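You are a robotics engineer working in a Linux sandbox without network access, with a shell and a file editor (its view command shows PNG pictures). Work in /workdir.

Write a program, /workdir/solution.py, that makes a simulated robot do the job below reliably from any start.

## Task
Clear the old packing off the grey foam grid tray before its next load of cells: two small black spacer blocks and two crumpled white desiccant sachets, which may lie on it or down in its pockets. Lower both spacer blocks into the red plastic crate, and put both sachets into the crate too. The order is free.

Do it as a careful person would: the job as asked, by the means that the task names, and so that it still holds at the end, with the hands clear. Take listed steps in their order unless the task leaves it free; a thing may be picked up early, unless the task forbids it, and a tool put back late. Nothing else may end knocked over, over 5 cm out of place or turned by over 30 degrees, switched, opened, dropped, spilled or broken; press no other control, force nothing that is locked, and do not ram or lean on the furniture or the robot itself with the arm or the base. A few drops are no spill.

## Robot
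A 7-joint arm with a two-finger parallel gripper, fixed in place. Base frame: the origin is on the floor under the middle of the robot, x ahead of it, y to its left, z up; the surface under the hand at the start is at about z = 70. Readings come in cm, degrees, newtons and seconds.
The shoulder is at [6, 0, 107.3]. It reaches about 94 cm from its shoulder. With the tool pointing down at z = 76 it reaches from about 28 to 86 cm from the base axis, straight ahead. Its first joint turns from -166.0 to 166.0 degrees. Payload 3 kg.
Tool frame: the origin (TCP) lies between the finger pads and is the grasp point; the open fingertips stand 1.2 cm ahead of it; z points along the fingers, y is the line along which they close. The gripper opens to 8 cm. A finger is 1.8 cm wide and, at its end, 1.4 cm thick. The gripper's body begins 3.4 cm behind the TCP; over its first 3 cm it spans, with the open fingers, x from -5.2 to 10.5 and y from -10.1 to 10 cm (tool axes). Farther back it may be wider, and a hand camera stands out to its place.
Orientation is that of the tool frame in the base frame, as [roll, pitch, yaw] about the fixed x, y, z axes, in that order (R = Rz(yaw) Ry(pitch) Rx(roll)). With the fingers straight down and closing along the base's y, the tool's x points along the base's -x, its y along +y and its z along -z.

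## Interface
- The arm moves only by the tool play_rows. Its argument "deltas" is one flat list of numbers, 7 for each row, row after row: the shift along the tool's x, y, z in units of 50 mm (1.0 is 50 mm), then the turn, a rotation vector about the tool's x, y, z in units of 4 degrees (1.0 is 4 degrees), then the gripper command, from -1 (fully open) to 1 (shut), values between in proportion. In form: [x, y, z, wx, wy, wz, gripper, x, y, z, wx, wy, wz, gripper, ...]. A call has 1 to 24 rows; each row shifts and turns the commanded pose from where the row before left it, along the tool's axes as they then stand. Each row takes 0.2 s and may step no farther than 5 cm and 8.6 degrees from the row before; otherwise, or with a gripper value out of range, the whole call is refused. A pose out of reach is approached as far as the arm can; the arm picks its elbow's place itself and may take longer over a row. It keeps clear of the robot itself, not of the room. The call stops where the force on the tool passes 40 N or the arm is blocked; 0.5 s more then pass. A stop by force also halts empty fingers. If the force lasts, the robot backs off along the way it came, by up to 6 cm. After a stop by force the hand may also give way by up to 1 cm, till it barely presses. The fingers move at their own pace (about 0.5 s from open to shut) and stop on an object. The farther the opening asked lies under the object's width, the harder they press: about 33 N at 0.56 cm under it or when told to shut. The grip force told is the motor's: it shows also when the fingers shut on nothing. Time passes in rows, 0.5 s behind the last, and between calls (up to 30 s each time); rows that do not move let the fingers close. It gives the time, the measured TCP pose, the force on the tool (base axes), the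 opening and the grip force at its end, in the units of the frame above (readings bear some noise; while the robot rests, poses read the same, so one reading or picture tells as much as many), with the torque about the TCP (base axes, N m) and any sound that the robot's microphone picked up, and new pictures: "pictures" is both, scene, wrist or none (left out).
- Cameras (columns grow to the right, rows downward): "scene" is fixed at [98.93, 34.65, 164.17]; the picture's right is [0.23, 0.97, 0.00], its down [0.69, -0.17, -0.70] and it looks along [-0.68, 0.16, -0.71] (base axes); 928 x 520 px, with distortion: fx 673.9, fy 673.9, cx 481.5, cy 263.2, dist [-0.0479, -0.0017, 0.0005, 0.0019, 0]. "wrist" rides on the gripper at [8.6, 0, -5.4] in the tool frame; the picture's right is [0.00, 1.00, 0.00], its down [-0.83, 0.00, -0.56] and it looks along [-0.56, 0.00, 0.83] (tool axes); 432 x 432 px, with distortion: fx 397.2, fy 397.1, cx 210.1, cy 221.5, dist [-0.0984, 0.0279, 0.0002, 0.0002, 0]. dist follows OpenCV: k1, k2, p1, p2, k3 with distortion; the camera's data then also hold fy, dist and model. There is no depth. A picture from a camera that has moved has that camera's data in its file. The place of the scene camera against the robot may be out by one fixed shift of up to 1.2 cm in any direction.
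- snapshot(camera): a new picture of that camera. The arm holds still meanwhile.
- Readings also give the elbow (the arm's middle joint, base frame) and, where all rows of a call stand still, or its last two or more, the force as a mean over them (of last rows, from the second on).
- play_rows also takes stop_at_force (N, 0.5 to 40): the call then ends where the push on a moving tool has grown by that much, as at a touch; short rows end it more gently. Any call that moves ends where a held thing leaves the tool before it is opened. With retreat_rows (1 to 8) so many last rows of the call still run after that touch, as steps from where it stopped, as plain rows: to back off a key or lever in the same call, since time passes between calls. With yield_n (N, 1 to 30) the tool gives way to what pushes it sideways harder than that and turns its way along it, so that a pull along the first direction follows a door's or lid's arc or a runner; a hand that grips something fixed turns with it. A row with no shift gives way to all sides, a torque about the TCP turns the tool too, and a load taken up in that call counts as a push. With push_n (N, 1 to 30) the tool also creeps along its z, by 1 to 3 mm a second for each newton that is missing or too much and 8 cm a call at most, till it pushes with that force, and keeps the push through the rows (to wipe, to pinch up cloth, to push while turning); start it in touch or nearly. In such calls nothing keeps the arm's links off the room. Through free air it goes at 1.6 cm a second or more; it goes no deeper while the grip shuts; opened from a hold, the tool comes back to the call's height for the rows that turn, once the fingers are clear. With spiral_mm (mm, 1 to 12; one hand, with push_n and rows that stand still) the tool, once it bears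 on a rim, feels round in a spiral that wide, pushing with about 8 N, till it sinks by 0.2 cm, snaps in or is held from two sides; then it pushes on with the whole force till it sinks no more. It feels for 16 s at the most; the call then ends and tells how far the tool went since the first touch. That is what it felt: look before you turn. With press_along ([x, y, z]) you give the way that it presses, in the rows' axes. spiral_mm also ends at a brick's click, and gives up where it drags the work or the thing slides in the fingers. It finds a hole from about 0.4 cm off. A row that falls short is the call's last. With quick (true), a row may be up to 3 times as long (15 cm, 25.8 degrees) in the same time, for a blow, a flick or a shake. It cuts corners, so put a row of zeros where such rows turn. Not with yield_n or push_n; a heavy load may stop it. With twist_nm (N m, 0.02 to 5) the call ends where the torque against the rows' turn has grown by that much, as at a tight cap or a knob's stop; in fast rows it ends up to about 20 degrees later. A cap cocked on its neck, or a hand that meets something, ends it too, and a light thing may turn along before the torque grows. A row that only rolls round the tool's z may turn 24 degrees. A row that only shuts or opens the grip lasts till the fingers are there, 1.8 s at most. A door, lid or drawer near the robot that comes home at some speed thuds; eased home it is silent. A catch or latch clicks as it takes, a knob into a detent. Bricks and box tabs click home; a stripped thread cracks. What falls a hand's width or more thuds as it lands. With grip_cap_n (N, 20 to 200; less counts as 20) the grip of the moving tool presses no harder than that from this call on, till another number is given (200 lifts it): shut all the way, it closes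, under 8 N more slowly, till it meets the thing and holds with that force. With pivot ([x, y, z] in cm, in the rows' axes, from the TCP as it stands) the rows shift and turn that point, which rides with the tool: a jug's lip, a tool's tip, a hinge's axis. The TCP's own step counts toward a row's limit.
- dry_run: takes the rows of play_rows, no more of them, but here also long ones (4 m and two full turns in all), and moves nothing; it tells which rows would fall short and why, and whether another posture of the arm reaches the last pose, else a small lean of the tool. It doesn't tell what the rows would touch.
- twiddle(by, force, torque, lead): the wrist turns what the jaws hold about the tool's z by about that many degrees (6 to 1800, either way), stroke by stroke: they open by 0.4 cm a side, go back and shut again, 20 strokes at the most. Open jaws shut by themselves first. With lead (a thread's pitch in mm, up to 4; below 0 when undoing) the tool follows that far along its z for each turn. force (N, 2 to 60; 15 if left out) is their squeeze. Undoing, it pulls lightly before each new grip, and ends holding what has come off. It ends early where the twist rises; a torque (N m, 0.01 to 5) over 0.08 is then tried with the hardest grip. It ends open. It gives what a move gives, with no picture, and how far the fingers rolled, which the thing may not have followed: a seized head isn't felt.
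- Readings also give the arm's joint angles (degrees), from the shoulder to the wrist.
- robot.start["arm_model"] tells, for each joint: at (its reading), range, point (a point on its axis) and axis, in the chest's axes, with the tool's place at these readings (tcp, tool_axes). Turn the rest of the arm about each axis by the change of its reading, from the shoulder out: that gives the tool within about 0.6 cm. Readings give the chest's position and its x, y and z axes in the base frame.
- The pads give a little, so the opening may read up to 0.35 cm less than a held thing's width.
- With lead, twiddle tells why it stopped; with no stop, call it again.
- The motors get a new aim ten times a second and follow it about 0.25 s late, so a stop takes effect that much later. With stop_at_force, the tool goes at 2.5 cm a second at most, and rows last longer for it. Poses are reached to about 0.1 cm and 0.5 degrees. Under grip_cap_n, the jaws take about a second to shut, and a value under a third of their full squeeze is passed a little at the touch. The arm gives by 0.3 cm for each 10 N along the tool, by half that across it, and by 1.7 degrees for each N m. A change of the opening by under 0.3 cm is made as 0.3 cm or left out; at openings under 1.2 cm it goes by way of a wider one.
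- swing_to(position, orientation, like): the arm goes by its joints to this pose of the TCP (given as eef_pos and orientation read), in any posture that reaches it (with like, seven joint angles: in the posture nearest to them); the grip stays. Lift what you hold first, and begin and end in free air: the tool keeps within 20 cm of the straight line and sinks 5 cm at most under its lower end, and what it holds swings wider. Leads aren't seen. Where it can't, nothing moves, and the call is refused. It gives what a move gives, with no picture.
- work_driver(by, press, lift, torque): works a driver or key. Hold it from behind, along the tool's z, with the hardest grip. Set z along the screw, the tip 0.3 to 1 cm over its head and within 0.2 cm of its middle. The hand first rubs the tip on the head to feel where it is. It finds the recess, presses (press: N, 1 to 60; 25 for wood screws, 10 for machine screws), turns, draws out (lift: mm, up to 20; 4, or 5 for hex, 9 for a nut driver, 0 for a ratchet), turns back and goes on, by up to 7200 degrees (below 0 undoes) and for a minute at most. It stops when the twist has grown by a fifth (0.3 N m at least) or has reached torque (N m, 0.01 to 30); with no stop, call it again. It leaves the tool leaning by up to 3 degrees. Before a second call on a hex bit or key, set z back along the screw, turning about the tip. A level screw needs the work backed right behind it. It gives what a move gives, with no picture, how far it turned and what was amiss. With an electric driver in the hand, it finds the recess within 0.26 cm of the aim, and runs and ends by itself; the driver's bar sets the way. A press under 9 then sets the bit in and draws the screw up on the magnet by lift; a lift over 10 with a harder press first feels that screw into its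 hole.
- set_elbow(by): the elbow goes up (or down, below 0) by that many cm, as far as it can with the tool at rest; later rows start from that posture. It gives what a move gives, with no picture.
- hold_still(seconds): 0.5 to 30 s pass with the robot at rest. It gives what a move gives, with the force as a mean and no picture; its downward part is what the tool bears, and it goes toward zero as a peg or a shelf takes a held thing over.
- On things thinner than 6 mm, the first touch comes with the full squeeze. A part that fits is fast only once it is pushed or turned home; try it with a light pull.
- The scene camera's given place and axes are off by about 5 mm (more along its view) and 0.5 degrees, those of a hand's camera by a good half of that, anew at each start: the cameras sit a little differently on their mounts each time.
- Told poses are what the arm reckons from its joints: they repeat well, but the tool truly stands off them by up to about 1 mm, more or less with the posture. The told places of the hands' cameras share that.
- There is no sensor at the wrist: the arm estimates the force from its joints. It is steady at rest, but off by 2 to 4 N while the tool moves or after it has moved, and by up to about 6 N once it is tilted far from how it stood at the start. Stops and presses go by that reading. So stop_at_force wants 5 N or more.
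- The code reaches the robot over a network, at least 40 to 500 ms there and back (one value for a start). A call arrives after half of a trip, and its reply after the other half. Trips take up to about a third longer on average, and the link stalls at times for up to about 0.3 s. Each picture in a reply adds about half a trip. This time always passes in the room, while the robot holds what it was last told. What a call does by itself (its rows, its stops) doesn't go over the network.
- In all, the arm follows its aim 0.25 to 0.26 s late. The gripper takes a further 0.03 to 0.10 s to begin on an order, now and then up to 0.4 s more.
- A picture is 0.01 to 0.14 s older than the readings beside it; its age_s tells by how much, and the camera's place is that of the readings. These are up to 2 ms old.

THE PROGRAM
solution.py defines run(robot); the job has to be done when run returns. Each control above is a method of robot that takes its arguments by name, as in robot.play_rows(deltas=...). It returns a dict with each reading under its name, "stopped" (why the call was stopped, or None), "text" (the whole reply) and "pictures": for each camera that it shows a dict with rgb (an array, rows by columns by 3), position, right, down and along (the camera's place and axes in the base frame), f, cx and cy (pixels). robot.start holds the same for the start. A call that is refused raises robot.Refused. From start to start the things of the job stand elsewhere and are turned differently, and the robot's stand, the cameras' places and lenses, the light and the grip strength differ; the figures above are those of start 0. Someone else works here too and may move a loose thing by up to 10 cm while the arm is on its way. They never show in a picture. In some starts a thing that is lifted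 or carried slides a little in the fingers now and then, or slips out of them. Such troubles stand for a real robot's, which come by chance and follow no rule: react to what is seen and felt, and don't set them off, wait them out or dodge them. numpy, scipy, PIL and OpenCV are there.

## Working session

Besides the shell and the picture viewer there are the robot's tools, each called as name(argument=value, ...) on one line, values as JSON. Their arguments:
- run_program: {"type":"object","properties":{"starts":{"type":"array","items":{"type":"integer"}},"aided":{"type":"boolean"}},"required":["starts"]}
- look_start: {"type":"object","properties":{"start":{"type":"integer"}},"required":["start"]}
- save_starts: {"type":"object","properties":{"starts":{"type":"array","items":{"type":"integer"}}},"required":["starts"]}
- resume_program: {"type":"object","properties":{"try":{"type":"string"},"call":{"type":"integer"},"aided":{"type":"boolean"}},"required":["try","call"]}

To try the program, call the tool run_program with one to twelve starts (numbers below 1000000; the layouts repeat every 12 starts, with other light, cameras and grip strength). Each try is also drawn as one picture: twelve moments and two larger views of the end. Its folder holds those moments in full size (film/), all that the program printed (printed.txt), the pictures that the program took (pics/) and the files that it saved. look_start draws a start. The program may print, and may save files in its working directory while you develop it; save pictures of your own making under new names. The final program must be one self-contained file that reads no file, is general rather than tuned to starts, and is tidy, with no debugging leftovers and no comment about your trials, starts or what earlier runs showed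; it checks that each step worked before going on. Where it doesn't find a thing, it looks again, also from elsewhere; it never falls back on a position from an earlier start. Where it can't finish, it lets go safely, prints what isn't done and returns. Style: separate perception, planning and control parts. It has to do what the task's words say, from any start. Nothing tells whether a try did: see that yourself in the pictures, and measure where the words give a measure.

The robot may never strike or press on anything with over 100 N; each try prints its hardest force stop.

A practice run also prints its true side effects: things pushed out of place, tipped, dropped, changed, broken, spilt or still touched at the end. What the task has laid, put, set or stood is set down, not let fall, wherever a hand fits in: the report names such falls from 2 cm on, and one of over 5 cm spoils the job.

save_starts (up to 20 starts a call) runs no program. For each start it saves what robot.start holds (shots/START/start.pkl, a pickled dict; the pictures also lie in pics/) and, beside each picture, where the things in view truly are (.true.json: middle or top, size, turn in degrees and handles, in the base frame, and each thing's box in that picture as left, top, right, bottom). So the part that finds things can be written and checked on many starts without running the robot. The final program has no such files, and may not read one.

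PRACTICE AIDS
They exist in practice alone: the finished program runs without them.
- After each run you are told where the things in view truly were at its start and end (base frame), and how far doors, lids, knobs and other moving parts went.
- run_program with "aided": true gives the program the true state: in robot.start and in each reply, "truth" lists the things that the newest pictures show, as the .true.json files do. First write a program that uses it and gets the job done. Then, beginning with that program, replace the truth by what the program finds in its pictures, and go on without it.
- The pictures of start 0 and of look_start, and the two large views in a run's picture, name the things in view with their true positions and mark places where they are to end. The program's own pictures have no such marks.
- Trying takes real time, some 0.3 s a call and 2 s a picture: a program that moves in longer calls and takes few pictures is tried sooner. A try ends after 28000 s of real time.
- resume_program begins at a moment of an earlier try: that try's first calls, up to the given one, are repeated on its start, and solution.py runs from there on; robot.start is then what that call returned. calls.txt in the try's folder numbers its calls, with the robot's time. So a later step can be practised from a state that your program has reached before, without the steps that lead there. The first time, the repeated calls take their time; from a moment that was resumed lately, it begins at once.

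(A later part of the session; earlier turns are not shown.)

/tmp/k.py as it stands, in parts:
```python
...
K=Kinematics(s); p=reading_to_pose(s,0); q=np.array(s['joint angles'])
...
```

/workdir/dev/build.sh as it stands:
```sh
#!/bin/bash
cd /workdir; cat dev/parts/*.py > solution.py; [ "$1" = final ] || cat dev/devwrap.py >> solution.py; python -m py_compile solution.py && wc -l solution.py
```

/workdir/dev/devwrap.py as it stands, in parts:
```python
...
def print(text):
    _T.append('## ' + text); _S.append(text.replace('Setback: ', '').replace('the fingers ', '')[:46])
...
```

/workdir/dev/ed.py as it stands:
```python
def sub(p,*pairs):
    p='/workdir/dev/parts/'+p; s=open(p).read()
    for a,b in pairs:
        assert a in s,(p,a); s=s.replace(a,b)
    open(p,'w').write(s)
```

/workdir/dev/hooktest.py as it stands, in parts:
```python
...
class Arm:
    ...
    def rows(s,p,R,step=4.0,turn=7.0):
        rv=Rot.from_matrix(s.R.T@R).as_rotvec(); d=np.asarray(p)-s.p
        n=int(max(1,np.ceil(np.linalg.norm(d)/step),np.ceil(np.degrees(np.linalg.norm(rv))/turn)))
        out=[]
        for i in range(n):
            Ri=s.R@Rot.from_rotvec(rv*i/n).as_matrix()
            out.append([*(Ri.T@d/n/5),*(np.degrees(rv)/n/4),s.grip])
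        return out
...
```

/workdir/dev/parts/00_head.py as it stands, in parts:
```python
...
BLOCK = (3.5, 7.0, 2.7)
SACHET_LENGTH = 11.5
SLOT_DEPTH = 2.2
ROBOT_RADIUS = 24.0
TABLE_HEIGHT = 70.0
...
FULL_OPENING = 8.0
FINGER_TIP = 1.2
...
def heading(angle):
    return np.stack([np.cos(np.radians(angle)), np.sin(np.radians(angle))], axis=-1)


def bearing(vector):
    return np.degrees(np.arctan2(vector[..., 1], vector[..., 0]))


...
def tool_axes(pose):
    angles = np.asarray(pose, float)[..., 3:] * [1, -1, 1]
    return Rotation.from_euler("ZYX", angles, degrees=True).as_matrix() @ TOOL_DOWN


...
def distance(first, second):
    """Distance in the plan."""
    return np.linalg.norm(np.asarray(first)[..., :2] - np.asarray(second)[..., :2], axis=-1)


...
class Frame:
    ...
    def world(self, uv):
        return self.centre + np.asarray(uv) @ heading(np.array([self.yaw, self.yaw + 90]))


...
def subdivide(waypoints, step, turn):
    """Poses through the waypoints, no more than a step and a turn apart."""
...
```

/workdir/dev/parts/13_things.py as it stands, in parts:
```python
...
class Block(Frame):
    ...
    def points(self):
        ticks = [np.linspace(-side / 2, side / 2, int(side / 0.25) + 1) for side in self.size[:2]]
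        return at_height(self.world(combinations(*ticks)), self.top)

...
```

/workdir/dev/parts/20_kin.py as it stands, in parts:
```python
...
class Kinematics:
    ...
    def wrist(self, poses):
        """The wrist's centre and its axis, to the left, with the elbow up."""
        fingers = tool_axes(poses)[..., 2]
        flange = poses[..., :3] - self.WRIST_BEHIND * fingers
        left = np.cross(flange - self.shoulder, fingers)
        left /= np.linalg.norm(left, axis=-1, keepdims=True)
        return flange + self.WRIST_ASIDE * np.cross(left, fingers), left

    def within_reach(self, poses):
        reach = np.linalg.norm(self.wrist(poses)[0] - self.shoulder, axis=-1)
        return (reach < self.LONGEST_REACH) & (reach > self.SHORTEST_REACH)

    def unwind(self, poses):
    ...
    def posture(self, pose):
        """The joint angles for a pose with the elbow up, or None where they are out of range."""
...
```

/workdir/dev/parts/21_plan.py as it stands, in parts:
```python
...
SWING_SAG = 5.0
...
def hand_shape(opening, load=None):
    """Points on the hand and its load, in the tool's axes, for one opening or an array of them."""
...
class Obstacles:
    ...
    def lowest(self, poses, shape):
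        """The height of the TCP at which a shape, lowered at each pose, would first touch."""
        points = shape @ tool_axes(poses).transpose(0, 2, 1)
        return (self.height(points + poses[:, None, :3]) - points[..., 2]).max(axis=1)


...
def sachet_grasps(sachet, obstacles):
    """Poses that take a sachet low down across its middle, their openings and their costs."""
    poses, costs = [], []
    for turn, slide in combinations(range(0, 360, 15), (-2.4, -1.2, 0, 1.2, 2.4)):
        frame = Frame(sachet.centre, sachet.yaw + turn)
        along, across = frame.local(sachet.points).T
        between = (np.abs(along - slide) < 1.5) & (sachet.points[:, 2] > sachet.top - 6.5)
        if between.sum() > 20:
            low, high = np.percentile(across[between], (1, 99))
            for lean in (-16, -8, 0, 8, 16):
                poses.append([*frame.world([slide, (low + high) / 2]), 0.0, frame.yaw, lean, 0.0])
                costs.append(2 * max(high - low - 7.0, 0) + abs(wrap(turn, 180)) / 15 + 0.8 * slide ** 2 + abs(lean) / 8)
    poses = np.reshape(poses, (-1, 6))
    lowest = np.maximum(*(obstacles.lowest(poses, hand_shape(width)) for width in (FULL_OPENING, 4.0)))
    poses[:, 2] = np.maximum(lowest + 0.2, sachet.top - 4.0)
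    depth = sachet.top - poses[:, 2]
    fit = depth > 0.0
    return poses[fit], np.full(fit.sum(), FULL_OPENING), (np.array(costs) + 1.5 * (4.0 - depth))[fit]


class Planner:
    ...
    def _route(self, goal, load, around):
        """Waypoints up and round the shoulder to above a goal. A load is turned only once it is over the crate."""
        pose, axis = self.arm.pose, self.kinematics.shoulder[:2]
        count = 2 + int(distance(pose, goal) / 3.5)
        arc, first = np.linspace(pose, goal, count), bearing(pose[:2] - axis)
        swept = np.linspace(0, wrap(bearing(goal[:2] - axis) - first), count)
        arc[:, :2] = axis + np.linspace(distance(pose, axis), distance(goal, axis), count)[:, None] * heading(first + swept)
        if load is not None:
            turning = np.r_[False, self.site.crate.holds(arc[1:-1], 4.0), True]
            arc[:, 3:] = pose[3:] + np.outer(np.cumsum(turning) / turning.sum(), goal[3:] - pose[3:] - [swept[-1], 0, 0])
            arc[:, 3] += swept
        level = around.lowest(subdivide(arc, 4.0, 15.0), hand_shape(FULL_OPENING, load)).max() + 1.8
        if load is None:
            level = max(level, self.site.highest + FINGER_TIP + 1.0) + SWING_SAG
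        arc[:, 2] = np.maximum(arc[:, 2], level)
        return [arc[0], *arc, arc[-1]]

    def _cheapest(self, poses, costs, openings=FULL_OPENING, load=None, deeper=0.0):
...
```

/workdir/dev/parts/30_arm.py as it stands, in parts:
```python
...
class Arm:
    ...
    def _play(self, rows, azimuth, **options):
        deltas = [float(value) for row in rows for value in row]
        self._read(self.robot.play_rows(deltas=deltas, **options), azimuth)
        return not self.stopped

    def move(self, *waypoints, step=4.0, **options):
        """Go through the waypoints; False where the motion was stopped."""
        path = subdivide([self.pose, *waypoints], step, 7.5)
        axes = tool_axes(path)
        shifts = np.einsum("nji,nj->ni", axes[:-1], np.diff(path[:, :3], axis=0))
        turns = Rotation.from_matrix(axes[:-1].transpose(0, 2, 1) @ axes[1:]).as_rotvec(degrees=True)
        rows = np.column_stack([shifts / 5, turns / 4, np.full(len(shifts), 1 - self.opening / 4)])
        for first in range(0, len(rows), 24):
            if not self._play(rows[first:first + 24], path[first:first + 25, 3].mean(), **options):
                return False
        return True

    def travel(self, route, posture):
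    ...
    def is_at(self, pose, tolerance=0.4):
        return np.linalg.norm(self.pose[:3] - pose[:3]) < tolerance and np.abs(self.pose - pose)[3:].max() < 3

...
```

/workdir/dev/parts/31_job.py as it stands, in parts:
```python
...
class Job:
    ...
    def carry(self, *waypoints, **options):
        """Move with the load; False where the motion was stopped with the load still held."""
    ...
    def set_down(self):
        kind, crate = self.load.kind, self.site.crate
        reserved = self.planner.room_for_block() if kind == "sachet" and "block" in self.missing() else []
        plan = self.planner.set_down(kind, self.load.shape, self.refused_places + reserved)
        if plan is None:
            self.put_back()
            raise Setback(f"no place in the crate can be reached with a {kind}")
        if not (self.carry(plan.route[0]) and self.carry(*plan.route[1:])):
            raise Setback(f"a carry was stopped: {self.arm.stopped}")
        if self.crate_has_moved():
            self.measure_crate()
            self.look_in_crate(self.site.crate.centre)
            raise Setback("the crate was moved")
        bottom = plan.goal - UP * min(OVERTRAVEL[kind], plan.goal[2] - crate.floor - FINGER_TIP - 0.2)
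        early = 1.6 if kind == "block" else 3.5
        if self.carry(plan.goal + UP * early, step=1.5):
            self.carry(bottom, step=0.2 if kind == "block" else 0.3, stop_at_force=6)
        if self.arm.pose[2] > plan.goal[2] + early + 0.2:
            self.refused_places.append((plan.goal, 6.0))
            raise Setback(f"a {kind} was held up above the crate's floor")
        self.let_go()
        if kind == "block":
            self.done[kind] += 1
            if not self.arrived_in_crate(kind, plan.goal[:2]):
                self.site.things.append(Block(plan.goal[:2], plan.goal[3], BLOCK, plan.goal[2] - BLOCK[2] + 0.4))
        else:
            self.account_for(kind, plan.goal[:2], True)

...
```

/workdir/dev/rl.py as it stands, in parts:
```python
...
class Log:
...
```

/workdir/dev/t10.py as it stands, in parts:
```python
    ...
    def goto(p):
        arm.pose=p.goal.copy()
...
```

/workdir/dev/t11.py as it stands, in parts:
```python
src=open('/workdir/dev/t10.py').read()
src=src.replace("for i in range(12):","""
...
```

```bash
cd /workdir; cat dev/parts/13_things.py dev/parts/14_site.py; cat dev/devwrap.py dev/t10.py dev/t22.py dev/t21.py dev/rl.py dev/tr.sh
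```

```text
@dataclass(frozen=True, eq=False)
class Block(Frame):
    """A block at rest: its size along the frame's axes and upward, and the level under it."""
    size: tuple
    base: float
    score: float = 0.0
    kind = "block"

    @property
    def top(self):
        return self.base + self.size[2]

    @property
    def points(self):
        ticks = [np.linspace(-side / 2, side / 2, int(side / 0.25) + 1) for side in self.size[:2]]
        return at_height(self.world(combinations(*ticks)), self.top)

    def underside(self, points):
        return at_height(points[:, :2], self.base)

    def still_shown(self, view, tray):
        match = sharpen_block([view], tray, self)
        return match.score > 0.42 and distance(match.centre, self.centre) < 0.4


@dataclass(frozen=True, eq=False)
class Sachet(Frame):
    """A sachet: its long direction, the points seen on it, their colours and the ground under its middle."""
    points: np.ndarray
    colours: np.ndarray
    ground: float
    kind = "sachet"

    @property
    def top(self):
        return float(np.percentile(self.points[:, 2], 99))

    @property
    def base(self):
        """The lowest that its hidden underside can be, as it may stand in a slot."""
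        return max(self.top - SACHET_LENGTH, self.ground - SLOT_DEPTH)

    def underside(self, points):
        """The hidden side under some of its points, taken to bulge where the seen side does."""
        return at_height(points[:, :2], np.minimum(self.base + 0.55 * np.maximum(self.top - points[:, 2], 0), points[:, 2]))

    def print_match(self, view):
        """How well the print on the side that faces the view lies where it was seen before."""
        near_side = view.shows(self.points) & ((self.points - [*self.centre, self.top - 6]) @ view.axes[:, 2] < 0)
        if near_side.sum() < 100:
            return 1.0
        points, before = self.points[near_side][:20000], self.colours[near_side][:20000]
        now = view.sample(points[None], cv2.GaussianBlur(view.rgb, (0, 0), 2.0))[0]
        return np.corrcoef(blueness(before), blueness(now))[0, 1]

    def still_shown(self, view, tray):
        return self.print_match(view) > 0.2


def blueness(colours):
    return np.log((colours[:, 2] + 5.0) / (colours[:, 0] + 5.0))


def visible(view, tray, points):
    """Which points the view shows, allowing for the walls of the pockets."""
    rise = (tray.top - points[..., 2:]) / (view.position[2] - points[..., 2:])
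    exits = points + (view.position - points) * rise
    over_pocket = tray.in_pocket(exits, -0.1) & np.all(tray.pocket_index(exits) == tray.pocket_index(points), axis=-1)
    return view.shows(points) & ((rise[..., 0] <= 0) | over_pocket)


def outline_scores(views, tray, block, radius, yaws, cell):
    """For each yaw, the places tried around a block and how much each looks like its top."""
    count = int((radius + 4.5) / cell)
    ticks = cell * np.arange(-count, count + 1)
    grid = np.stack(np.meshgrid(ticks, ticks), axis=-1)
    near = np.linalg.norm(grid, axis=-1) <= radius
    plan = at_height(block.centre + grid, block.top)
    flats = []
    for view in views:
        colours = view.sample(plan, cv2.GaussianBlur(view.rgb.astype(np.float32), (0, 0), 0.7))
        shade = np.log(colours.mean(axis=2) / view.brightness() + 0.06)
        shown = ndimage.minimum_filter(visible(view, tray, plan), 2 * round(0.15 / cell) + 1)
        flats.append(np.dstack([shade, shown, is_red(colours)]).astype(np.float32))

    def average(values, shown, across, along):
        box = tuple(2 * int(length / cell / 2) + 1 for length in (across, along))
        share = cv2.blur(shown, box)
        return cv2.blur(values * shown, box) / np.maximum(share, 1e-3), share

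    def edges(shade, shown, width, length):
        slope = ndimage.gaussian_filter1d(average(shade, shown, 0, 1.0)[0], max(0.6, 0.07 / cell), axis=1, order=1)
        strength = np.abs(slope) / cell
        edge, share = average(strength / (strength + 0.25), shown, 0, 0.9 * length)
        edge = 0.4 + (edge - 0.4) * np.minimum(2 * share, 1)
        shift = round((width / 2 - 0.04) / cell)
        return np.roll(edge, shift, axis=1) * np.roll(edge, -shift, axis=1)

    width, length = block.size[:2]
    for yaw in yaws:
        turn = cv2.getRotationMatrix2D((count, count), float(yaw), 1.0)
        total = 0.0
        for flat in flats:
            shade, shown, red = cv2.split(cv2.warpAffine(flat, turn, flat.shape[:2]))
            mean, share = average(shade, shown, width - 0.9, length - 0.9)
            rough = np.sqrt(np.abs(average(shade * shade, shown, width - 0.9, length - 0.9)[0] - mean * mean))
            outline = np.abs(edges(shade, shown, width, length) * edges(shade.T, shown.T, length, width).T) ** 0.25
            total += (outline - np.maximum(rough - 0.05, 0) - 2 * np.maximum(mean + 0.15, 0)
                      - average(red, shown, width - 0.9, length - 0.9)[0] - np.maximum(0.4 - share, 0))
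        yield yaw, Frame(block.centre, yaw).world(grid[near]), total[near] / len(flats)


def sharpen_block(views, tray, block):
    """The best match for a block's top close to where it is thought to be."""
    for cell, radius, turns in ((0.1, 0.5, np.arange(-6, 7, 2.0)), (0.04, 0.2, np.arange(-1.5, 1.6, 0.75))):
        block = max((replace(block, centre=places[scores.argmax()], yaw=yaw, score=float(scores.max()))
                     for yaw, places, scores in outline_scores(views, tray, block, radius, block.yaw + turns, cell)),
                    key=lambda match: match.score)
    return block


def side_brightness(views, tray, block):
    """How bright the block's visible sides are against the picture; a real block's are nearly black."""
    values = []
    for axis, sign in combinations((0, 1), (-1, 1)):
        normal = np.eye(2)[int(axis)] * sign
        spots = combinations(np.linspace(-0.35, 0.35, 9), np.linspace(0.25, 0.75, 5))
        points = at_height(block.world((normal / 2 + spots[:, :1] * normal[::-1]) * block.size[:2]),
                           block.base + spots[:, 1] * block.size[2])[None]
        for view in views:
            eye = view.position - points.mean(axis=(0, 1))
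            if block.local(view.position) @ normal - block.size[int(axis)] / 2 > 0.15 * np.linalg.norm(eye):
                values.extend(view.sample(points, view.grey())[visible(view, tray, points)] / view.brightness())
    return np.percentile(values, 70) if len(values) > 15 else 0.4


def block_candidates(views, tray, guess, radius, rests, count=12):
    """The places and yaws around a guess that look most like its top, a little apart from each other."""
    rows = [np.zeros((0, 4))]
    for yaw, places, scores in outline_scores(views, tray, guess, radius, range(0, 180, 9), 0.2):
        good = np.flatnonzero(scores > 0.33)
        corners = Frame(np.zeros(2), yaw).world(combinations((-0.5, 0.5), (-0.5, 0.5)) * guess.size[:2])
        good = good[rests(places[good], places[good, None] + corners)]
        rows.append(np.column_stack([at_height(places[good], yaw), scores[good]]))
    rows, peaks = np.vstack(rows), []
    while len(rows) and len(peaks) < count:
        best = rows[rows[:, 3].argmax()]
        peaks.append(replace(guess, centre=best[:2], yaw=best[2], score=best[3]))
        rows = rows[distance(rows, best) > 1.5]
    return peaks


def block_doubt(cloud, tray, block):
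    """What speaks against a block: bright sides, another height measured on its top, or standing on end."""
    face = replace(block, size=(block.size[0] - 0.8, block.size[1] - 0.8, block.size[2])).points
    bright = max(side_brightness(cloud.views, tray, block) - 0.35, 0)
    uneven = max(np.mean(np.abs(cloud.rise(face)) > 1.2) - 0.2, 0)
    return 0.5 * bright + 0.35 * uneven + 0.1 * (block.size[2] == max(BLOCK))


def find_blocks(cloud, tray, centre, radius, supports):
    """Blocks around a place. Supports are pairs of a level and a test of where a thing can rest on it."""
    width, length, height = BLOCK
    matches = []
    for base, rests in supports:
        for size in ((width, length, height), (height, length, width), (height, width, length)):
            for peak in block_candidates(cloud.views, tray, Block(centre, 0, size, base), radius, rests):
                if peak.score - block_doubt(cloud, tray, peak) > 0.3:
                    match = sharpen_block(cloud.views, tray, peak)
                    matches.append(replace(match, score=match.score - block_doubt(cloud, tray, match)))
    return [block for block in best_apart(matches, 5.0)
            if block.score > 0.52 and distance(block.centre, [0, 0]) > ROBOT_RADIUS + 8.0]


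def best_apart(blocks, spacing):
    kept = []
    for block in sorted(blocks, key=lambda block: -block.score):
        if all(distance(block.centre, other.centre) > spacing for other in kept):
            kept.append(block)
    return kept


def find_sachets(cloud, ground, top):
    """Pale lumps, printed or bright, that stand proud of the ground, a function that gives its height."""
    points, colours = cloud.points[cloud.valid], cloud.colours[cloud.valid]
    shade = colours.mean(axis=1) / cloud.views[0].brightness()
    raised = (~is_red(colours) & (shade > 0.35) & (points[:, 2] > ground(points) + 0.9) & (points[:, 2] < top + 13.5)
              & (distance(points, [0, 0]) > ROBOT_RADIUS))
    if raised.sum() < 200:
        return []
    points, colours, shade, cell = points[raised], colours[raised], shade[raised], 0.4
    cells = tuple(((points[:, :2] - points[:, :2].min(axis=0)) / cell + 4).astype(int).T)
    counts = np.zeros([index.max() + 5 for index in cells])
    np.add.at(counts, cells, 1)
    solid = ndimage.binary_opening(ndimage.binary_closing(counts >= 3, iterations=2), iterations=2)
    labels, count = ndimage.label(solid)
    sachets = []
    for label in range(1, count + 1):
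        mine = ndimage.binary_dilation(labels == label, iterations=2)[cells]
        area = np.sum(labels == label) * cell ** 2
        paleness, flat = np.median(shade[mine]), np.mean(np.abs(points[mine, 2] - top) < 0.5)
        paper, ink = np.percentile(blueness(colours[mine]), (30, 95))
        white = abs(paper) < 0.35 and (paleness > 0.55 if ink - paper > 0.08 else paleness > 0.9 and flat < 0.15)
        if white and 18 < area < 220:
            spread = np.cov(np.argwhere(labels == label).T)
            frame = Frame(np.zeros(2), float(bearing(np.linalg.eigh(spread)[1][:, 1])))
            middle = np.percentile(frame.local(points[mine]), (2, 98), axis=0).mean(axis=0)
            under = ground(frame.world(middle + combinations((-2.0, 0, 2.0), (-1.2, 1.2)))).min()
            sachets.append(Sachet(frame.world(middle), frame.yaw, points[mine], colours[mine], float(under)))
    return sachets


class Site:
    """What the pictures have shown of the work place so far."""

    def __init__(self):
        self.tray = None
        self.crate = None
        self.rims = np.zeros((0, 3))
        self.things = []
        self.clutter = np.zeros((0, 3))
        self.spots = combinations(*[np.arange(-100.0, 101.0, 4.0)] * 2)
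        self.near_foam = np.zeros(len(self.spots), bool)
        self.searched = np.zeros(len(self.spots), bool)

    @property
    def highest(self):
        """The height of the crate's rim, which stands above everything else."""
        return TABLE_HEIGHT + TRAY_THICKNESS + CRATE_HEIGHT if self.crate is None else self.crate.rim

    def ground(self, points, tray_margin=0.0, crate_margin=0.0):
        """The height of the tray and the crate, with their walls thickened by the margins."""
        if self.tray is None or self.crate is None:
            return np.full(points.shape[:-1], self.highest)
        crate = np.where(self.crate.holds(points, crate_margin), self.crate.floor, self.crate.rim)
        return np.where(self.crate.covers(points, crate_margin), crate, self.tray.height(points, tray_margin))

    def in_sight(self, eyes, places):
        """Whether the crate leaves the line from an eye to a place free."""
        if self.crate is None:
            return np.ones(np.broadcast(eyes, places).shape[:-1], bool)
        line = places + np.linspace(0, 1, 60).reshape(-1, 1, 1) * (eyes - places)
        return ~np.any(self.crate.covers(line) & ~self.crate.holds(line) & (line[..., 2] < self.crate.rim), axis=0)

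    def loose(self):
        return [thing for thing in self.things if not self.crate.holds(thing.centre)]

    def stored(self, kind):
        return [thing for thing in self.things if thing.kind == kind and self.crate.holds(thing.centre)]

    def supports(self):
        """The levels that a block can rest on, each with a test of its middle and its corners."""
        tray, crate = self.tray, self.crate
        return [(tray.top - POCKET_DEPTH, lambda middle, corners: tray.in_pocket(middle, 1.0)
                 & tray.in_pocket(corners, -0.4).all(axis=1) & ~crate.covers(middle)),
                (tray.top, lambda middle, corners: ~tray.in_pocket(middle, 0.3) & ~crate.covers(corners, -1.5).any(axis=1)),
                (crate.floor, lambda middle, corners: crate.holds(corners, -1.0).all(axis=1))]

    def refine_tray(self, views, around):
        """Fit the tray to all the rims seen so far, with those in these views."""
        rims = find_rims(self.tray, views, around)
        self.rims = np.vstack([self.rims, rims[~self.crate.covers(rims, 4.0)]])
        self.tray = fit_tray(self.tray, self.rims)

    def take_in(self, cloud, target, radius):
        """Bring the things, the clutter and the searched ground around a place up to date with a cloud."""
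        def examined(places):
            places = at_height(np.reshape(places, (-1, 2)), self.tray.top + 2.0)
            seen = [view.shows(places, border=30) & self.in_sight(view.position, places) for view in cloud.views]
            return np.all(seen, axis=0) & (distance(places, target) < radius)

        if not self.crate.covers(target):
            self.refine_tray(cloud.views, target)
        blocks = find_blocks(cloud, self.tray, target[:2], radius, self.supports())
        sachets = find_sachets(cloud, lambda points: self.ground(points, 0.6, 0.6), self.tray.top)
        things = [thing for thing in blocks + sachets if examined(thing.centre)[0]]
        for thing in [old for old in self.things if not examined(old.centre)[0]] + self.stored("block") + sachets:
            if not any(other.kind == thing.kind and distance(other.centre, thing.centre) < 6.0 for other in things):
                things.append(thing)
        self.things = things

        points = cloud.points[cloud.valid]
        foam = points[np.abs(points[:, 2] - self.tray.top) < 0.5][::20]
        self.near_foam |= KDTree(foam[:, :2]).query(self.spots, k=[5])[0][:, 0] < 10.0
        self.searched |= examined(self.spots) | (distance(self.spots, target) < 6.0)

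        self.clutter = self.clutter[~examined(self.clutter[:, :2]) & (cloud.rise(self.clutter) > -2.0)]
        self._add_clutter(points)

    def _add_clutter(self, points):
        """Note whatever else of some size stands up from the tray."""
        raised = (points[:, 2] > self.tray.top + 1.5) & (points[:, 2] < self.highest + 3.0)
        cells, counts = np.unique(np.round(points[raised & ~self.crate.covers(points, 3.0)]), axis=0, return_counts=True)
        clutter = np.unique(np.vstack([self.clutter, cells[counts > 20]]), axis=0)
        for thing in self.things:
            clutter = clutter[distance(clutter, thing.centre) > 9.0]
        self.clutter = clutter[KDTree(clutter).query_ball_point(clutter, 3.0, return_length=True) >= 10]

    def forget_search(self, place, radius):
        self.searched &= distance(self.spots, place) > radius

    def next_place(self, around, shoulder):
        """Where to look so as to cover the most unsearched ground near a place, or None."""
        spots = self.spots[self.near_foam & ~self.searched & ~self.crate.covers(self.spots)
                           & (np.abs(distance(self.spots, shoulder) - 56.0) < 32.0)]
        if len(spots) == 0:
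            return None
        gains = np.maximum(1 - (distance(spots[:, None], spots) / 20.0) ** 2, 0) @ np.exp(-distance(spots, around) / 20.0)
        return at_height(spots[gains.argmax()], self.tray.top)




# ---- development wrapper (not part of the final program)
import pickle as _pk, time as _tm, traceback as _tb
_run = run
class _Proxy:
    def __init__(s, robot):
        s.r, s.start, s.Refused, s.log = robot, robot.start, robot.Refused, []
    def __getattr__(s, name):
        def call(**k):
            o = getattr(s.r, name)(**k)
            c = dict(o)
            if o.get('pictures'):
                c['pictures'] = {n: {a: (cv2.imencode('.png', np.ascontiguousarray(b))[1] if a == 'rgb' else b) for a, b in p.items()} for n, p in o['pictures'].items()}
            s.log.append((name, k, c))
            if name != 'snapshot':
                opt = {a: b for a, b in k.items() if a not in ('deltas','position','orientation','like')}
                _T.append(f"   {len(s.log)} t{o['t']:.1f} n{len(k.get('deltas', []))//7} {opt or ''} {o['eef_pos']} {np.round(reading_to_pose(o, 0)[3:5])} w{o['grip_width']} F{o['contact_force']} {(o['stopped'] or '')[:70]}")
            return o
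        return call
_T = []
def _fmt(x):
    if isinstance(x, Block): return f"Block({np.round(x.centre,1)},{x.yaw:.0f},{x.size},{x.base:.1f},{x.score:.2f})"
    if isinstance(x, Sachet): return f"Sachet({np.round(x.centre,1)},{x.yaw:.0f},top {x.top:.1f})"
    if isinstance(x, Plan): return f"Plan({np.round(x.goal,1)},{x.opening:.1f},z {x.route[0][2]:.1f})"
    if isinstance(x, (list, tuple)): return '[' + ','.join(_fmt(y) for y in x[:6]) + ']'
    if isinstance(x, np.ndarray): return str(np.round(x, 1)) if x.size < 8 else '..'
    if isinstance(x, float): return f"{x:.2f}"
    return str(x) if isinstance(x, (int, str, bool, np.bool_)) or x is None else '.'
def _trace(cls, name, after=None):
    f = getattr(cls, name)
    def g(self, *a, **k):
        if cls is Job: _T.append(f"> {name}({','.join(_fmt(x) for x in a)})")
        try: r = f(self, *a, **k)
        except Setback as e:
            _T.append(f"! {name}: {e}"); raise
        if after or cls is not Job or r is not None: _T.append(f"< {name} = {_fmt(r)} {after(self) if after else ''}")
        return r
    setattr(cls, name, g)
for _n in ('pick_up', 'set_down', 'rake', 'search', 'arrived_in_crate', 'crate_has_moved', 'put_back'): _trace(Job, _n)
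_trace(Job, 'calibrate_camera', lambda j: f"{np.round(j.mount_error,2)} top {j.site.tray.top:.2f}")
_trace(Job, 'measure_crate', lambda j: f"{np.round(j.site.crate.centre,1)} {j.site.crate.yaw:.1f}")
_trace(Site, 'take_in', lambda s: _fmt(s.things) + f" clutter {len(s.clutter)}")
for _n in ('grasp', 'set_down', 'rake'): _trace(Planner, _n)
_trace(Sachet, 'print_match'); _trace(Block, 'still_shown')
_print = print
_S = []
def print(text):
    _T.append('## ' + text); _S.append(text.replace('Setback: ', '').replace('the fingers ', '')[:46])
def run(robot):
    p = _Proxy(robot)
    try: _run(p)
    except Exception: _T.append(_tb.format_exc()); _print(_tb.format_exc()[-400:])
    finally:
        _print('; '.join(f'{_S.count(x)}x {x}' for x in dict.fromkeys(_S)))
        open('trace.txt', 'w').write('\n'.join(_T) + '\n')
        _pk.dump(dict(start=robot.start, log=p.log), open('log.pkl', 'wb'))
exec(open('/workdir/dev/load.py').read())
import json,time,types
np.set_printoptions(precision=1,suppress=True,linewidth=200)
for i in eval(sys.argv[2]):
    st=pickle.load(open(f'shots/{i}/start.pkl','rb')); T=json.load(open(f'shots/{i}/pics/000_scene.true.json'))['things']
    B=[t for t in T if 'block' in t['name']]; S=[t for t in T if 'sachet' in t['name']]; C=[t for t in T if 'top' in t][0]
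    yaw=B[0]['yaw']; v=heading(yaw+90); B.sort(key=lambda t:t['centre'][:2]@v); S.sort(key=lambda t:t['centre'][:2]@v)
    site=Site(); site.tray=Tray(np.array(B[0]['centre'][:2]),yaw,80.1); site.crate=Crate(np.array(C['top'][:2]),yaw,80.1)
    def sach(c,yaw,top):
        g=combinations(np.arange(-5.5,5.6,.2),np.arange(-3.7,3.8,.2)); g=g[np.abs(g[:,0])/5.7+np.abs(g[:,1])/5.5<1.02]
        return Sachet(np.array(c),yaw,at_height(Frame(np.array(c),yaw).world(g),top-1.4*np.abs(g[:,1])),None,80.1)
    site.things=[Block(np.array(t['centre'][:2]),yaw,BLOCK,74.4) for t in B]+[sach(t['centre'][:2],yaw+90,t['foot_top_z'][1]-.5) for t in S]
    K=Kinematics(st); arm=types.SimpleNamespace(pose=reading_to_pose(st,0),joints=np.array(st['joint angles'])); P=Planner(site,K,arm)
    def goto(p):
        arm.pose=p.goal.copy()
    out=[]; tm=0
    for th in [list(site.things)[k] for k in eval(sys.argv[1])][:] if not (order:=0) else []:
        p=P.view(at_height(th.centre,th.top-2),26,azimuth=yaw,slant=12,base=4); goto(p)
        t0=time.time(); g=P.grasp(th,[]); tm=max(tm,time.time()-t0); goto(g); site.things.remove(th); sh=carried_shape(th,g.goal)
        t0=time.time(); d=P.set_down(th.kind,sh,P.room_for_block() if th.kind=='sachet' and any(t.kind=='block' for t in site.loose()) else []); tm=max(tm,time.time()-t0)
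        if d is None: out.append('NONE'); continue
        goto(d); turn=d.goal[3]-g.goal[3]
        out.append(f"{th.kind[0]} z{g.goal[2]:.1f} az{wrap(g.goal[3]-yaw):.0f}>{site.crate.local(d.goal)}z{d.goal[2]:.1f} t{turn:.0f} l{d.goal[4]:.0f}|")
        site.things.append(replace(th,centre=d.goal[:2],yaw=th.yaw+turn,base=81.3) if th.kind=='block' else sach(d.goal[:2],th.yaw+turn,th.top+3.4))
        arm.pose[2]=101
        p=P.view(at_height(site.crate.centre,81.3),40,slant=5,base=5.5); goto(p)
    print(i,' '.join(out),round(tm,1))
exec(open('/workdir/dev/rl.py').read())
import os
def clouds(L):
    for n in range(1,len(L.log)-1):
        a,m,b=L.log[n-1],L.log[n],L.log[n+1]
        if a[0]==b[0]=='snapshot' and a[1]['camera']==b[1]['camera']=='wrist' and m[0]=='play_rows' and len(m[1]['deltas'])<=21 and abs(m[1]['deltas'][1])>0.25 and abs(m[1]['deltas'][2])<0.1:
            V=[L.view(n),L.view(n+2)]
            if 3<np.linalg.norm(V[0].position-V[1].position)<7.5: yield n,stereo(*V)
import json
def layout(run,L):
    i=int(run.split('start')[1])%12
    T=json.load(open(f'/workdir/shots/{i}/pics/000_scene.true.json'))['things']
    B=[t for t in T if 'block' in t['name']]; C=[t for t in T if 'top' in t][0]
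    site=Site(); site.tray=Tray(np.array(B[0]['centre'][:2]),B[0]['yaw'],L.top); site.crate=Crate(np.array(C['top'][:2]),B[0]['yaw'],L.top)
    return site,T
exec(open('/workdir/dev/rl.py').read())
def upto(run,n):
    R=Replay(run,n); J=Job(R)
    try: J.clear_tray(R.Refused)
    except End as e: print('end',e)
    return J
exec(open('/workdir/dev/load.py').read())
np.set_printoptions(precision=1,suppress=True,linewidth=200)
import re
class Log:
    def __init__(s,run):
        s.dir=f'/workdir/runs/{run}'; d=pickle.load(open(s.dir+'/log.pkl','rb')); s.start,s.log=d['start'],d['log']
        m=re.search(r'calibrate_camera = None \[(.*?)\] top ([\d.]+)',open(s.dir+'/trace.txt').read())
        s.err=np.array(m.group(1).split(),float) if m else np.zeros(6); s.top=float(m.group(2)) if m else 80
    def pic(s,n):
        name,p=next(iter(s.log[n-1][2]['pictures'].items())); p=dict(p); p['rgb']=cv2.imdecode(p['rgb'],1) if 'rgb' in p else cv2.imread(sorted(glob.glob(s.dir+'/pics/*.png'))[2+sum(e[0]=='snapshot' for e in s.log[:n-1])])[...,::-1].copy(); return p
    def view(s,n): return View.of(s.pic(n)).remounted(s.err)
    def truth(s,n):
        T=s.log[n-1][2].get('truth'); return T['things'] if isinstance(T,dict) else T
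def sheet(ims,n=4,f=1.0):
    ims=list(ims)
    while len(ims)%n: ims.append(np.zeros_like(ims[0]))
    cv2.imwrite('/workdir/dev/sheet.png',cv2.resize(np.vstack([np.hstack(ims[i:i+n]) for i in range(0,len(ims),n)]),None,fx=f,fy=f,interpolation=cv2.INTER_AREA))
class End(Exception): pass
class Replay:
    class Refused(Exception): pass
    def __init__(s,run,until=10**9):
        s.L=Log(run); s.start=s.L.start; s.n=0; s.until=until
    def __getattr__(s,name):
        def call(**k):
            if s.n>=min(len(s.L.log),s.until) or s.L.log[s.n][0]!=name: raise End(f'{s.n} {name}')
            s.n+=1; o=dict(s.L.log[s.n-1][2])
            if name=='snapshot': o['pictures']={k['camera']:s.L.pic(s.n)}
            return o
        return call
#!/bin/bash
# condensed trace: plans, stops, setbacks
grep -E '^(< grasp|< set_down|< rake|!|##|> pick_up|< arrived)|stopped|blocked|w[1-6]\.' /workdir/runs/$1/trace.txt | sed -E 's/\(3.5, 7.0, 2.7\),//g; s/ +/ /g; s/stopped in row/row/; s/the force on the tool changed.*/TOUCH/; s/the held thing left.*/LEFT/; s/\{.stop_at_force.: /{/; s/ F\[[^]]*\]//' | awk '/^ [0-9]/{w=$0; sub(/.* w/,"",w); sub(/ .*/,"",w); if (w==last && $0!~/row/) next; last=w} {print}' | cut -c1-120
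```

```bash
cd /workdir; cp -r dev/parts dev/bak/parts_025; cat dev/load.py; cat > dev/t27.py <<'E'
exec(open('/workdir/dev/rl.py').read())
import os
out=[]
for run in sorted(os.listdir('runs')):
    if run[:3] not in ('022','023','025') or not os.path.exists(f'runs/{run}/log.pkl'): continue
    L=Log(run); prev=L.start
    for n,(name,k,o) in enumerate(L.log):
        if name=='snapshot': continue
        if name=='play_rows' and not o['stopped']:
            R=Rotation.from_euler('xyz',prev['orientation'],degrees=True).as_matrix(); p=np.array(prev['eef_pos'])
            for r in np.reshape(k['deltas'],(-1,7)):
                p=p+R@r[:3]*5; R=R@Rotation.from_rotvec(r[3:6]*4,degrees=True).as_matrix()
            R2=Rotation.from_euler('xyz',o['orientation'],degrees=True).as_matrix()
            out.append((np.linalg.norm(p-o['eef_pos']),np.degrees(Rotation.from_matrix(R.T@R2).magnitude()),run,n+1))
        prev=o
print(len(out))
for x in sorted(out,reverse=True)[:10]: print(np.round(x[:2],2),x[2:])
for x in sorted(out,key=lambda x:-x[1])[:6]: print(np.round(x[:2],2),x[2:])
E
dev/build.sh; python dev/t27.py
```

```text
import glob,pickle,sys
for f in sorted(glob.glob('/workdir/dev/parts/*.py')): exec(compile(open(f).read(),f,'exec'))
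def data(i,run='013'):
    L=pickle.load(open(f'/workdir/runs/{run}_start{i}/log.pkl','rb')); L['by']={e['tag']:e for e in L['log']}; return L
def vw(L,t): return View.of(L['by'][t]['pic'])
def hcol(c,lo=72,hi=100):
    im=cv2.applyColorMap(np.uint8(np.clip((c.points[...,2]-lo)/(hi-lo),0,1)*255),cv2.COLORMAP_TURBO); im[~c.valid]=0; return im
1523 solution.py
3109
[ 12.9 103.8] ('025_start51', 127)
[ 9.1 90.7] ('025_start48', 124)
[0.7 0.7] ('022_start23', 103)
[0.7 0.4] ('022_start23', 104)
[0.5 0.7] ('025_start52', 126)
[0.5 0.4] ('023_start33', 128)
[0.5 0.6] ('025_start46', 128)
[0.5 0.6] ('023_start33', 127)
[0.5 0.9] ('025_start52', 153)
[0.5 0.1] ('023_start33', 80)
[ 12.9 103.8] ('025_start51', 127)
[ 9.1 90.7] ('025_start48', 124)
[0.2 1.3] ('023_start39', 127)
[0.1 0.9] ('022_start26', 56)
[0.5 0.9] ('025_start52', 153)
[0.4 0.9] ('022_start29', 98)
```

```bash
cd /workdir; python - <<'E'
exec(open('dev/ed.py').read())
sub('20_kin.py',
('''    def within_reach(self, poses):
        reach = np.linalg.norm(self.wrist(poses)[0] - self.shoulder, axis=-1)
        return (reach < self.LONGEST_REACH) & (reach > self.SHORTEST_REACH)
''','''    def overreach(self, poses):
        """How far the wrist would be beyond the arm's longest reach or, below zero, inside its shortest."""
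        reach = np.linalg.norm(self.wrist(poses)[0] - self.shoulder, axis=-1)
        return reach - np.clip(reach, self.SHORTEST_REACH, self.LONGEST_REACH)

    def within_reach(self, poses):
        return self.overreach(poses) == 0

    def drawn_into_reach(self, poses):
        """The poses, shifted toward the shoulder or away from it where they are out of reach."""
        poses = np.array(poses, float)
        for _ in range(6):
            poses[:, :2] -= self.overreach(poses)[:, None] * heading(bearing(poses - [*self.shoulder, 0, 0, 0]))
        return poses
'''))
sub('21_plan.py',
('''        level = around.lowest(subdivide(arc, 4.0, 15.0), hand_shape(FULL_OPENING, load)).max() + 1.8
        if load is None:
            level = max(level, self.site.highest + FINGER_TIP + 1.0) + SWING_SAG
        arc[:, 2] = np.maximum(arc[:, 2], level)
        return [arc[0], *arc, arc[-1]]
''','''        arc, shape = subdivide(arc, 3.8, 7.0), hand_shape(FULL_OPENING, load)
        level = max(around.lowest(arc, shape).max(), self.site.highest - (tool_axes(arc)[:, 2] @ shape.T).min())
        arc[:, 2] = np.maximum(arc[:, 2], level + (SWING_SAG + 1.0 if load is None else 1.8))
        return [*self.kinematics.drawn_into_reach(arc[:-1]), arc[-1]]
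'''))
sub('30_arm.py',
('''            if not self._play(rows[first:first + 24], path[first:first + 25, 3].mean(), **options):
                return False
        return True
''','''            part = path[first:first + 25]
            if self._play(rows[first:first + 24], part[:, 3].mean(), **options) and not self.is_at(part[-1], 1.5):
                self.stopped = "the arm fell short"
            if self.stopped:
                return False
        return True
'''))
sub('31_job.py',
('''        if not (self.carry(plan.route[0]) and self.carry(*plan.route[1:])):
            raise''','''        if not (self.carry(plan.route[0]) and self.carry(*plan.route[1:])):
            self.refused_places.append((plan.goal, 12.0))
            raise'''))
E
cat > dev/t28.py <<'E'
exec(open('/workdir/dev/t10.py').read().replace("goto(d); turn","R=np.array(d.route); Q=subdivide(R,1,2); bad=sum(K.posture(q) is None for q in R); print('   ',len(R),'z',R[0,2].round(1),'over',np.abs(K.overreach(Q)).max().round(2),'step',np.linalg.norm(np.diff(R[:,:3],axis=0),axis=1).max().round(1),'first',distance(R[0],arm.pose).round(2),'bad',bad,'maxr',distance(R,K.shoulder).max().round(0),end='|'); goto(d); turn"))
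E
python dev/t28.py "(0,1,2,3)" "range(12)"
```

```text
    33 z 101.4 over 0.0 step 3.6 first 0.0 bad 0 maxr 77.0|    9 z 101.7 over 0.0 step 3.3 first 0.0 bad 0 maxr 82.0|    49 z 102.9 over 0.0 step 3.2 first 0.0 bad 0 maxr 78.0|    26 z 105.9 over 0.0 step 3.4 first 0.0 bad 0 maxr 86.0|0 b z76.9 az0>[-6.8 -6.8]z83.8 t180 l0| b z76.9 az-180>[-5.3  3.4]z84.1 t-0 l-9| s z81.9 az-90>[-6.5 -4.6]z88.0 t270 l0| s z83.3 az90>[ 2.  -6.9]z90.1 t-90 l24| 1.0
    17 z 101.4 over 0.0 step 3.7 first 0.0 bad 0 maxr 76.0|    8 z 101.4 over 0.0 step 3.4 first 0.0 bad 0 maxr 62.0|    12 z 102.9 over 0.0 step 3.4 first 0.0 bad 0 maxr 68.0|    16 z 104.3 over 0.0 step 3.8 first 0.0 bad 0 maxr 72.0|1 b z76.9 az0>[ 6.8 -6.8]z83.8 t0 l0| b z76.9 az-180>[-6.8  6.8]z83.8 t0 l0| s z81.9 az-90>[ -1.8 -11.6]z85.3 t-0 l0| s z83.3 az90>[ 1.8 11.8]z86.7 t0 l0| 1.1
    27 z 101.4 over 0.0 step 3.7 first 0.0 bad 0 maxr 76.0|    9 z 101.4 over 0.0 step 3.4 first 0.0 bad 0 maxr 72.0|    12 z 102.9 over 0.0 step 3.6 first 0.0 bad 0 maxr 75.0|    13 z 104.7 over 0.0 step 3.6 first 0.0 bad 0 maxr 78.0|2 b z76.9 az0>[ -1.8 -11.8]z83.8 t-90 l0| b z76.9 az-180>[-6.8  6.8]z83.8 t-0 l0| s z81.9 az-90>[-1.8 -2.8]z85.3 t0 l0| s z83.3 az90>[-0.9  9.7]z87.3 t0 l6| 1.0
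    33 z 101.4 over 0.0 step 3.6 first 0.0 bad 0 maxr 75.0|    9 z 101.4 over 0.0 step 3.5 first 0.0 bad 0 maxr 78.0|    48 z 102.9 over 0.0 step 3.4 first 0.0 bad 0 maxr 77.0|    21 z 105.6 over 0.0 step 3.5 first 0.0 bad 0 maxr 84.0|3 b z76.9 az0>[-6.8 -6.8]z83.8 t180 l0| b z76.9 az-180>[-6.8  5.7]z83.8 t-0 l0| s z81.9 az-90>[-6.5 -1.1]z86.9 t270 l0| s z83.3 az90>[ 2.2 -6.8]z88.0 t-90 l18| 1.0
    27 z 101.4 over 0.0 step 3.7 first 0.0 bad 0 maxr 75.0|    9 z 101.4 over 0.0 step 3.4 first 0.0 bad 0 maxr 73.0|    12 z 102.9 over 0.0 step 3.5 first 0.0 bad 0 maxr 76.0|    26 z 105.1 over 0.0 step 3.5 first 0.0 bad 0 maxr 82.0|4 b z76.9 az0>[ -1.8 -11.8]z83.8 t-90 l0| b z76.9 az-180>[-6.8  6.8]z83.8 t0 l0| s z81.9 az-90>[-1.8 -2.8]z85.3 t-0 l0| s z83.3 az90>[2.2 6.9]z87.5 t90 l-12| 0.9
    17 z 101.4 over 0.0 step 3.7 first 0.0 bad 0 maxr 77.0|    9 z 101.4 over 0.0 step 3.4 first 0.0 bad 0 maxr 65.0|    12 z 102.7 over 0.0 step 3.3 first 0.0 bad 0 maxr 68.0|    15 z 104.3 over 0.0 step 3.7 first 0.0 bad 0 maxr 75.0|5 b z76.9 az0>[ 6.8 -6.8]z83.8 t0 l0| b z76.9 az-180>[-6.8  6.8]z83.8 t0 l0| s z81.9 az-90>[ -1.9 -11.5]z85.1 t0 l0| s z83.3 az90>[ 1.9 11.5]z86.7 t0 l0| 0.9
    18 z 101.4 over 0.0 step 3.7 first 0.0 bad 0 maxr 72.0|    9 z 101.4 over 0.0 step 3.4 first 0.0 bad 0 maxr 59.0|    12 z 103.2 over 0.0 step 3.4 first 0.0 bad 0 maxr 64.0|    18 z 104.3 over 0.0 step 3.7 first 0.0 bad 0 maxr 69.0|6 b z76.9 az0>[ 6.8 -6.8]z83.8 t-0 l0| b z76.9 az-180>[-6.8  6.8]z83.8 t0 l0| s z81.9 az-90>[ -1.8 -11.1]z85.6 t0 l0| s z83.3 az90>[ 1.8 11.8]z86.7 t0 l0| 0.9
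    35 z 101.4 over 0.0 step 3.7 first 0.0 bad 0 maxr 76.0|    11 z 101.4 over 0.0 step 3.3 first 0.0 bad 0 maxr 76.0|    47 z 102.7 over 0.0 step 3.6 first 0.0 bad 0 maxr 76.0|    26 z 105.7 over 0.0 step 3.5 first 0.0 bad 0 maxr 84.0|7 b z76.9 az0>[-6.8  6.8]z83.8 t180 l0| b z76.9 az-180>[-6.8 -6.8]z83.8 t0 l0| s z81.9 az-90>[-6.6 -0. ]z86.3 t270 l0| s z83.3 az90>[ 1.1 -6.9]z88.1 t-90 l18| 0.9
    17 z 101.4 over 0.0 step 3.8 first 0.0 bad 0 maxr 75.0|    9 z 101.4 over 0.0 step 3.3 first 0.0 bad 0 maxr 62.0|    12 z 102.9 over 0.0 step 3.3 first 0.0 bad 0 maxr 66.0|    17 z 104.1 over 0.0 step 3.7 first 0.0 bad 0 maxr 71.0|8 b z76.9 az0>[ 6.8 -6.8]z83.8 t-0 l0| b z76.9 az-180>[-6.8  6.8]z83.8 t0 l0| s z81.9 az-90>[ -1.9 -11.5]z85.3 t0 l0| s z83.3 az90>[ 1.8 11.8]z86.5 t0 l0| 0.9
    33 z 101.4 over 0.0 step 3.6 first 0.0 bad 0 maxr 76.0|    9 z 101.4 over 0.0 step 3.4 first 0.0 bad 0 maxr 78.0|    48 z 102.7 over 0.0 step 3.4 first 0.0 bad 0 maxr 77.0|    20 z 105.7 over 0.0 step 3.7 first 0.0 bad 0 maxr 84.0|9 b z76.9 az0>[-6.8 -6.8]z83.8 t180 l0| b z76.9 az-180>[-6.8  4.6]z83.8 t0 l0| s z81.9 az-90>[-6.5 -1.1]z87.2 t270 l0| s z83.3 az90>[ 1.1 -6.9]z88.1 t-90 l18| 0.9
    29 z 101.4 over 0.0 step 3.7 first 0.0 bad 0 maxr 75.0|    8 z 101.4 over 0.0 step 3.3 first 0.0 bad 0 maxr 66.0|    21 z 102.9 over 0.0 step 3.5 first 0.0 bad 0 maxr 78.0|    30 z 104.1 over 0.0 step 3.8 first 0.0 bad 0 maxr 66.0|10 b z76.9 az0>[  1.8 -11.8]z83.8 t-90 l0| b z76.9 az-180>[-6.8  6.8]z83.8 t-0 l0| s z81.9 az-90>[5.6 6.8]z85.3 t90 l0| s z83.3 az90>[-6.7 -6.9]z86.5 t90 l0| 1.0
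    18 z 101.4 over 0.0 step 3.7 first 0.0 bad 0 maxr 72.0|    9 z 101.4 over 0.0 step 3.4 first 0.0 bad 0 maxr 58.0|    12 z 102.9 over 0.0 step 3.4 first 0.0 bad 0 maxr 64.0|    15 z 104.1 over 0.0 step 3.8 first 0.0 bad 0 maxr 68.0|11 b z76.9 az0>[ 6.8 -6.9]z83.8 t0 l0| b z76.9 az-180>[-6.8  6.9]z83.8 t0 l0| s z81.9 az-90>[ -1.8 -11.6]z85.3 t-0 l0| s z83.3 az90>[ 1.8 11.5]z86.5 t0 l0| 1.0
```

```bash
cd /workdir; python - <<'E'
exec(open('dev/ed.py').read())
sub('20_kin.py',("heading(bearing(poses - [*self.shoulder, 0, 0, 0]))","heading(bearing(poses[:, :2] - self.shoulder[:2]))"))
sub('21_plan.py',
('''"""Poses that take a sachet low down across its middle, their openings and their costs."""''',
 '''"""Poses that take a sachet across its middle, where it is widest, their openings and their costs."""'''),
('''            for lean in (-16, -8, 0, 8, 16):
                poses.append([*frame.world([slide, (low + high) / 2]), 0.0, frame.yaw, lean, 0.0])
''','''            waist = np.percentile(sachet.points[between, 2], 98) - SACHET_THICKNESS / 2
            for lean in (-16, -8, 0, 8, 16):
                poses.append([*frame.world([slide, (low + high) / 2]), waist, frame.yaw, lean, 0.0])
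'''),
('''    poses[:, 2] = np.maximum(lowest + 0.2, sachet.top - 4.0)
    depth = sachet.top - poses[:, 2]
    fit = depth > 0.0
    return poses[fit], np.full(fit.sum(), FULL_OPENING), (np.array(costs) + 1.5 * (4.0 - depth))[fit]
''','''    raised = np.maximum(lowest + 0.2 - poses[:, 2], 0)
    poses[:, 2] += raised
    fit = poses[:, 2] < sachet.top
    return poses[fit], np.full(fit.sum(), FULL_OPENING), (np.array(costs) + 1.5 * raised)[fit]
'''))
sub('00_head.py',("SACHET_LENGTH = 11.5\n","SACHET_LENGTH = 11.5\nSACHET_THICKNESS = 6.9\n"))
E
grep -h -A7 'grasp = Plan.*8.0,z' runs/025_start4[4-7]/trace.txt | grep -A6 -E 'Plan\(\[ *[-0-9. ]+ 8[12]\.' | cut -c1-150 | head -60
```

```text
< grasp = Plan([ 36.7  13.4  81.8 130.    0.    0. ],8.0,z 104.2) 
   148 t270.5 n1  [35.33, 11.54, 104.28] [135. -19.] w7.95 F[-0.7, -1.8, 1.0] 
   149 t272.1 n0  [36.72, 13.42, 104.24] [130.   0.] w7.95 F[-1.5, -0.6, 0.6] 
   150 t274.6 n9  [36.69, 13.44, 87.93] [130.  -0.] w7.95 F[-2.3, -1.2, 0.6] 
< print_match = 0.74 
   152 t277.9 n11 {'stop_at_force': 12} [36.74, 13.44, 82.54] [130.  -0.] w7.95 F[-1.4, -0.3, 1.6] 
   153 t279.5 n4 {'stop_at_force': 12} [36.73, 13.42, 81.95] [130.  -0.] w7.95 F[-0.4, -0.7, 4.9] 
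--
< grasp = Plan([ 37.9  32.7  82.1 131.3   0.    0. ],8.0,z 104.1) 
   183 t361.2 n1  [37.32, 30.11, 104.25] [135. -24.] w7.96 F[0.8, 0.1, -0.9] 
   184 t362.9 n0  [37.94, 32.66, 104.12] [131.  -0.] w7.96 F[-1.2, -1.6, 0.9] 
   185 t365.3 n8  [37.94, 32.67, 88.25] [131.  -0.] w7.96 F[-0.9, 1.9, 1.1] 
< print_match = 0.78 
   187 t368.6 n11 {'stop_at_force': 12} [37.94, 32.7, 82.83] [132.  -0.] w7.96 F[-0.5, -2.4, 1.7] 
   188 t370.2 n4 {'stop_at_force': 12} [37.91, 32.63, 82.1] [131.  -0.] w7.96 F[-1.2, -1.9, 0.5] 
--
< grasp = Plan([ 43.5  12.9  82.  130.6   0.    0. ],8.0,z 104.2) 
   95 t197.2 n1  [41.13, 12.09, 104.27] [135. -24.] w7.99 F[-1.0, 0.6, -0.6] 
   96 t199.1 n0  [43.55, 12.89, 104.22] [130.  -0.] w7.99 F[-0.9, -0.7, 0.4] 
   97 t201.8 n9  [43.54, 12.94, 88.12] [131.   0.] w7.99 F[-1.4, 0.5, 1.3] 
< print_match = 0.77 
   99 t205.5 n11 {'stop_at_force': 12} [43.53, 12.95, 82.73] [131.  -0.] w7.99 F[-1.2, 0.3, 1.6] 
   100 t207.2 n4 {'stop_at_force': 12} [43.58, 12.87, 82.13] [130.  -0.] w7.99 F[-0.3, -0.3, 3.0] 
--
< grasp = Plan([ 34.1 -16.2  81.7  95.8   0.    0. ],8.0,z 104.2) 
   119 t232.8 n1  [32.1, -16.61, 104.21] [ 90. -19.] w7.98 F[0.8, 0.8, -0.5] 
   120 t234.3 n0  [34.13, -16.19, 104.16] [96. -0.] w7.98 F[-1.1, 1.1, 1.1] 
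   121 t236.8 n9  [34.12, -16.18, 87.83] [96. -0.] w7.98 F[0.4, 0.6, 0.5] 
< print_match = 0.85 
   123 t240.1 n11 {'stop_at_force': 12} [34.14, -16.21, 82.45] [96. -0.] w7.98 F[-1.4, -0.8, 2.2] 
   124 t241.6 n4 {'stop_at_force': 12} [34.16, -16.21, 81.76] [96.  0.] w7.98 F[0.0, 0.6, 4.6] 
```

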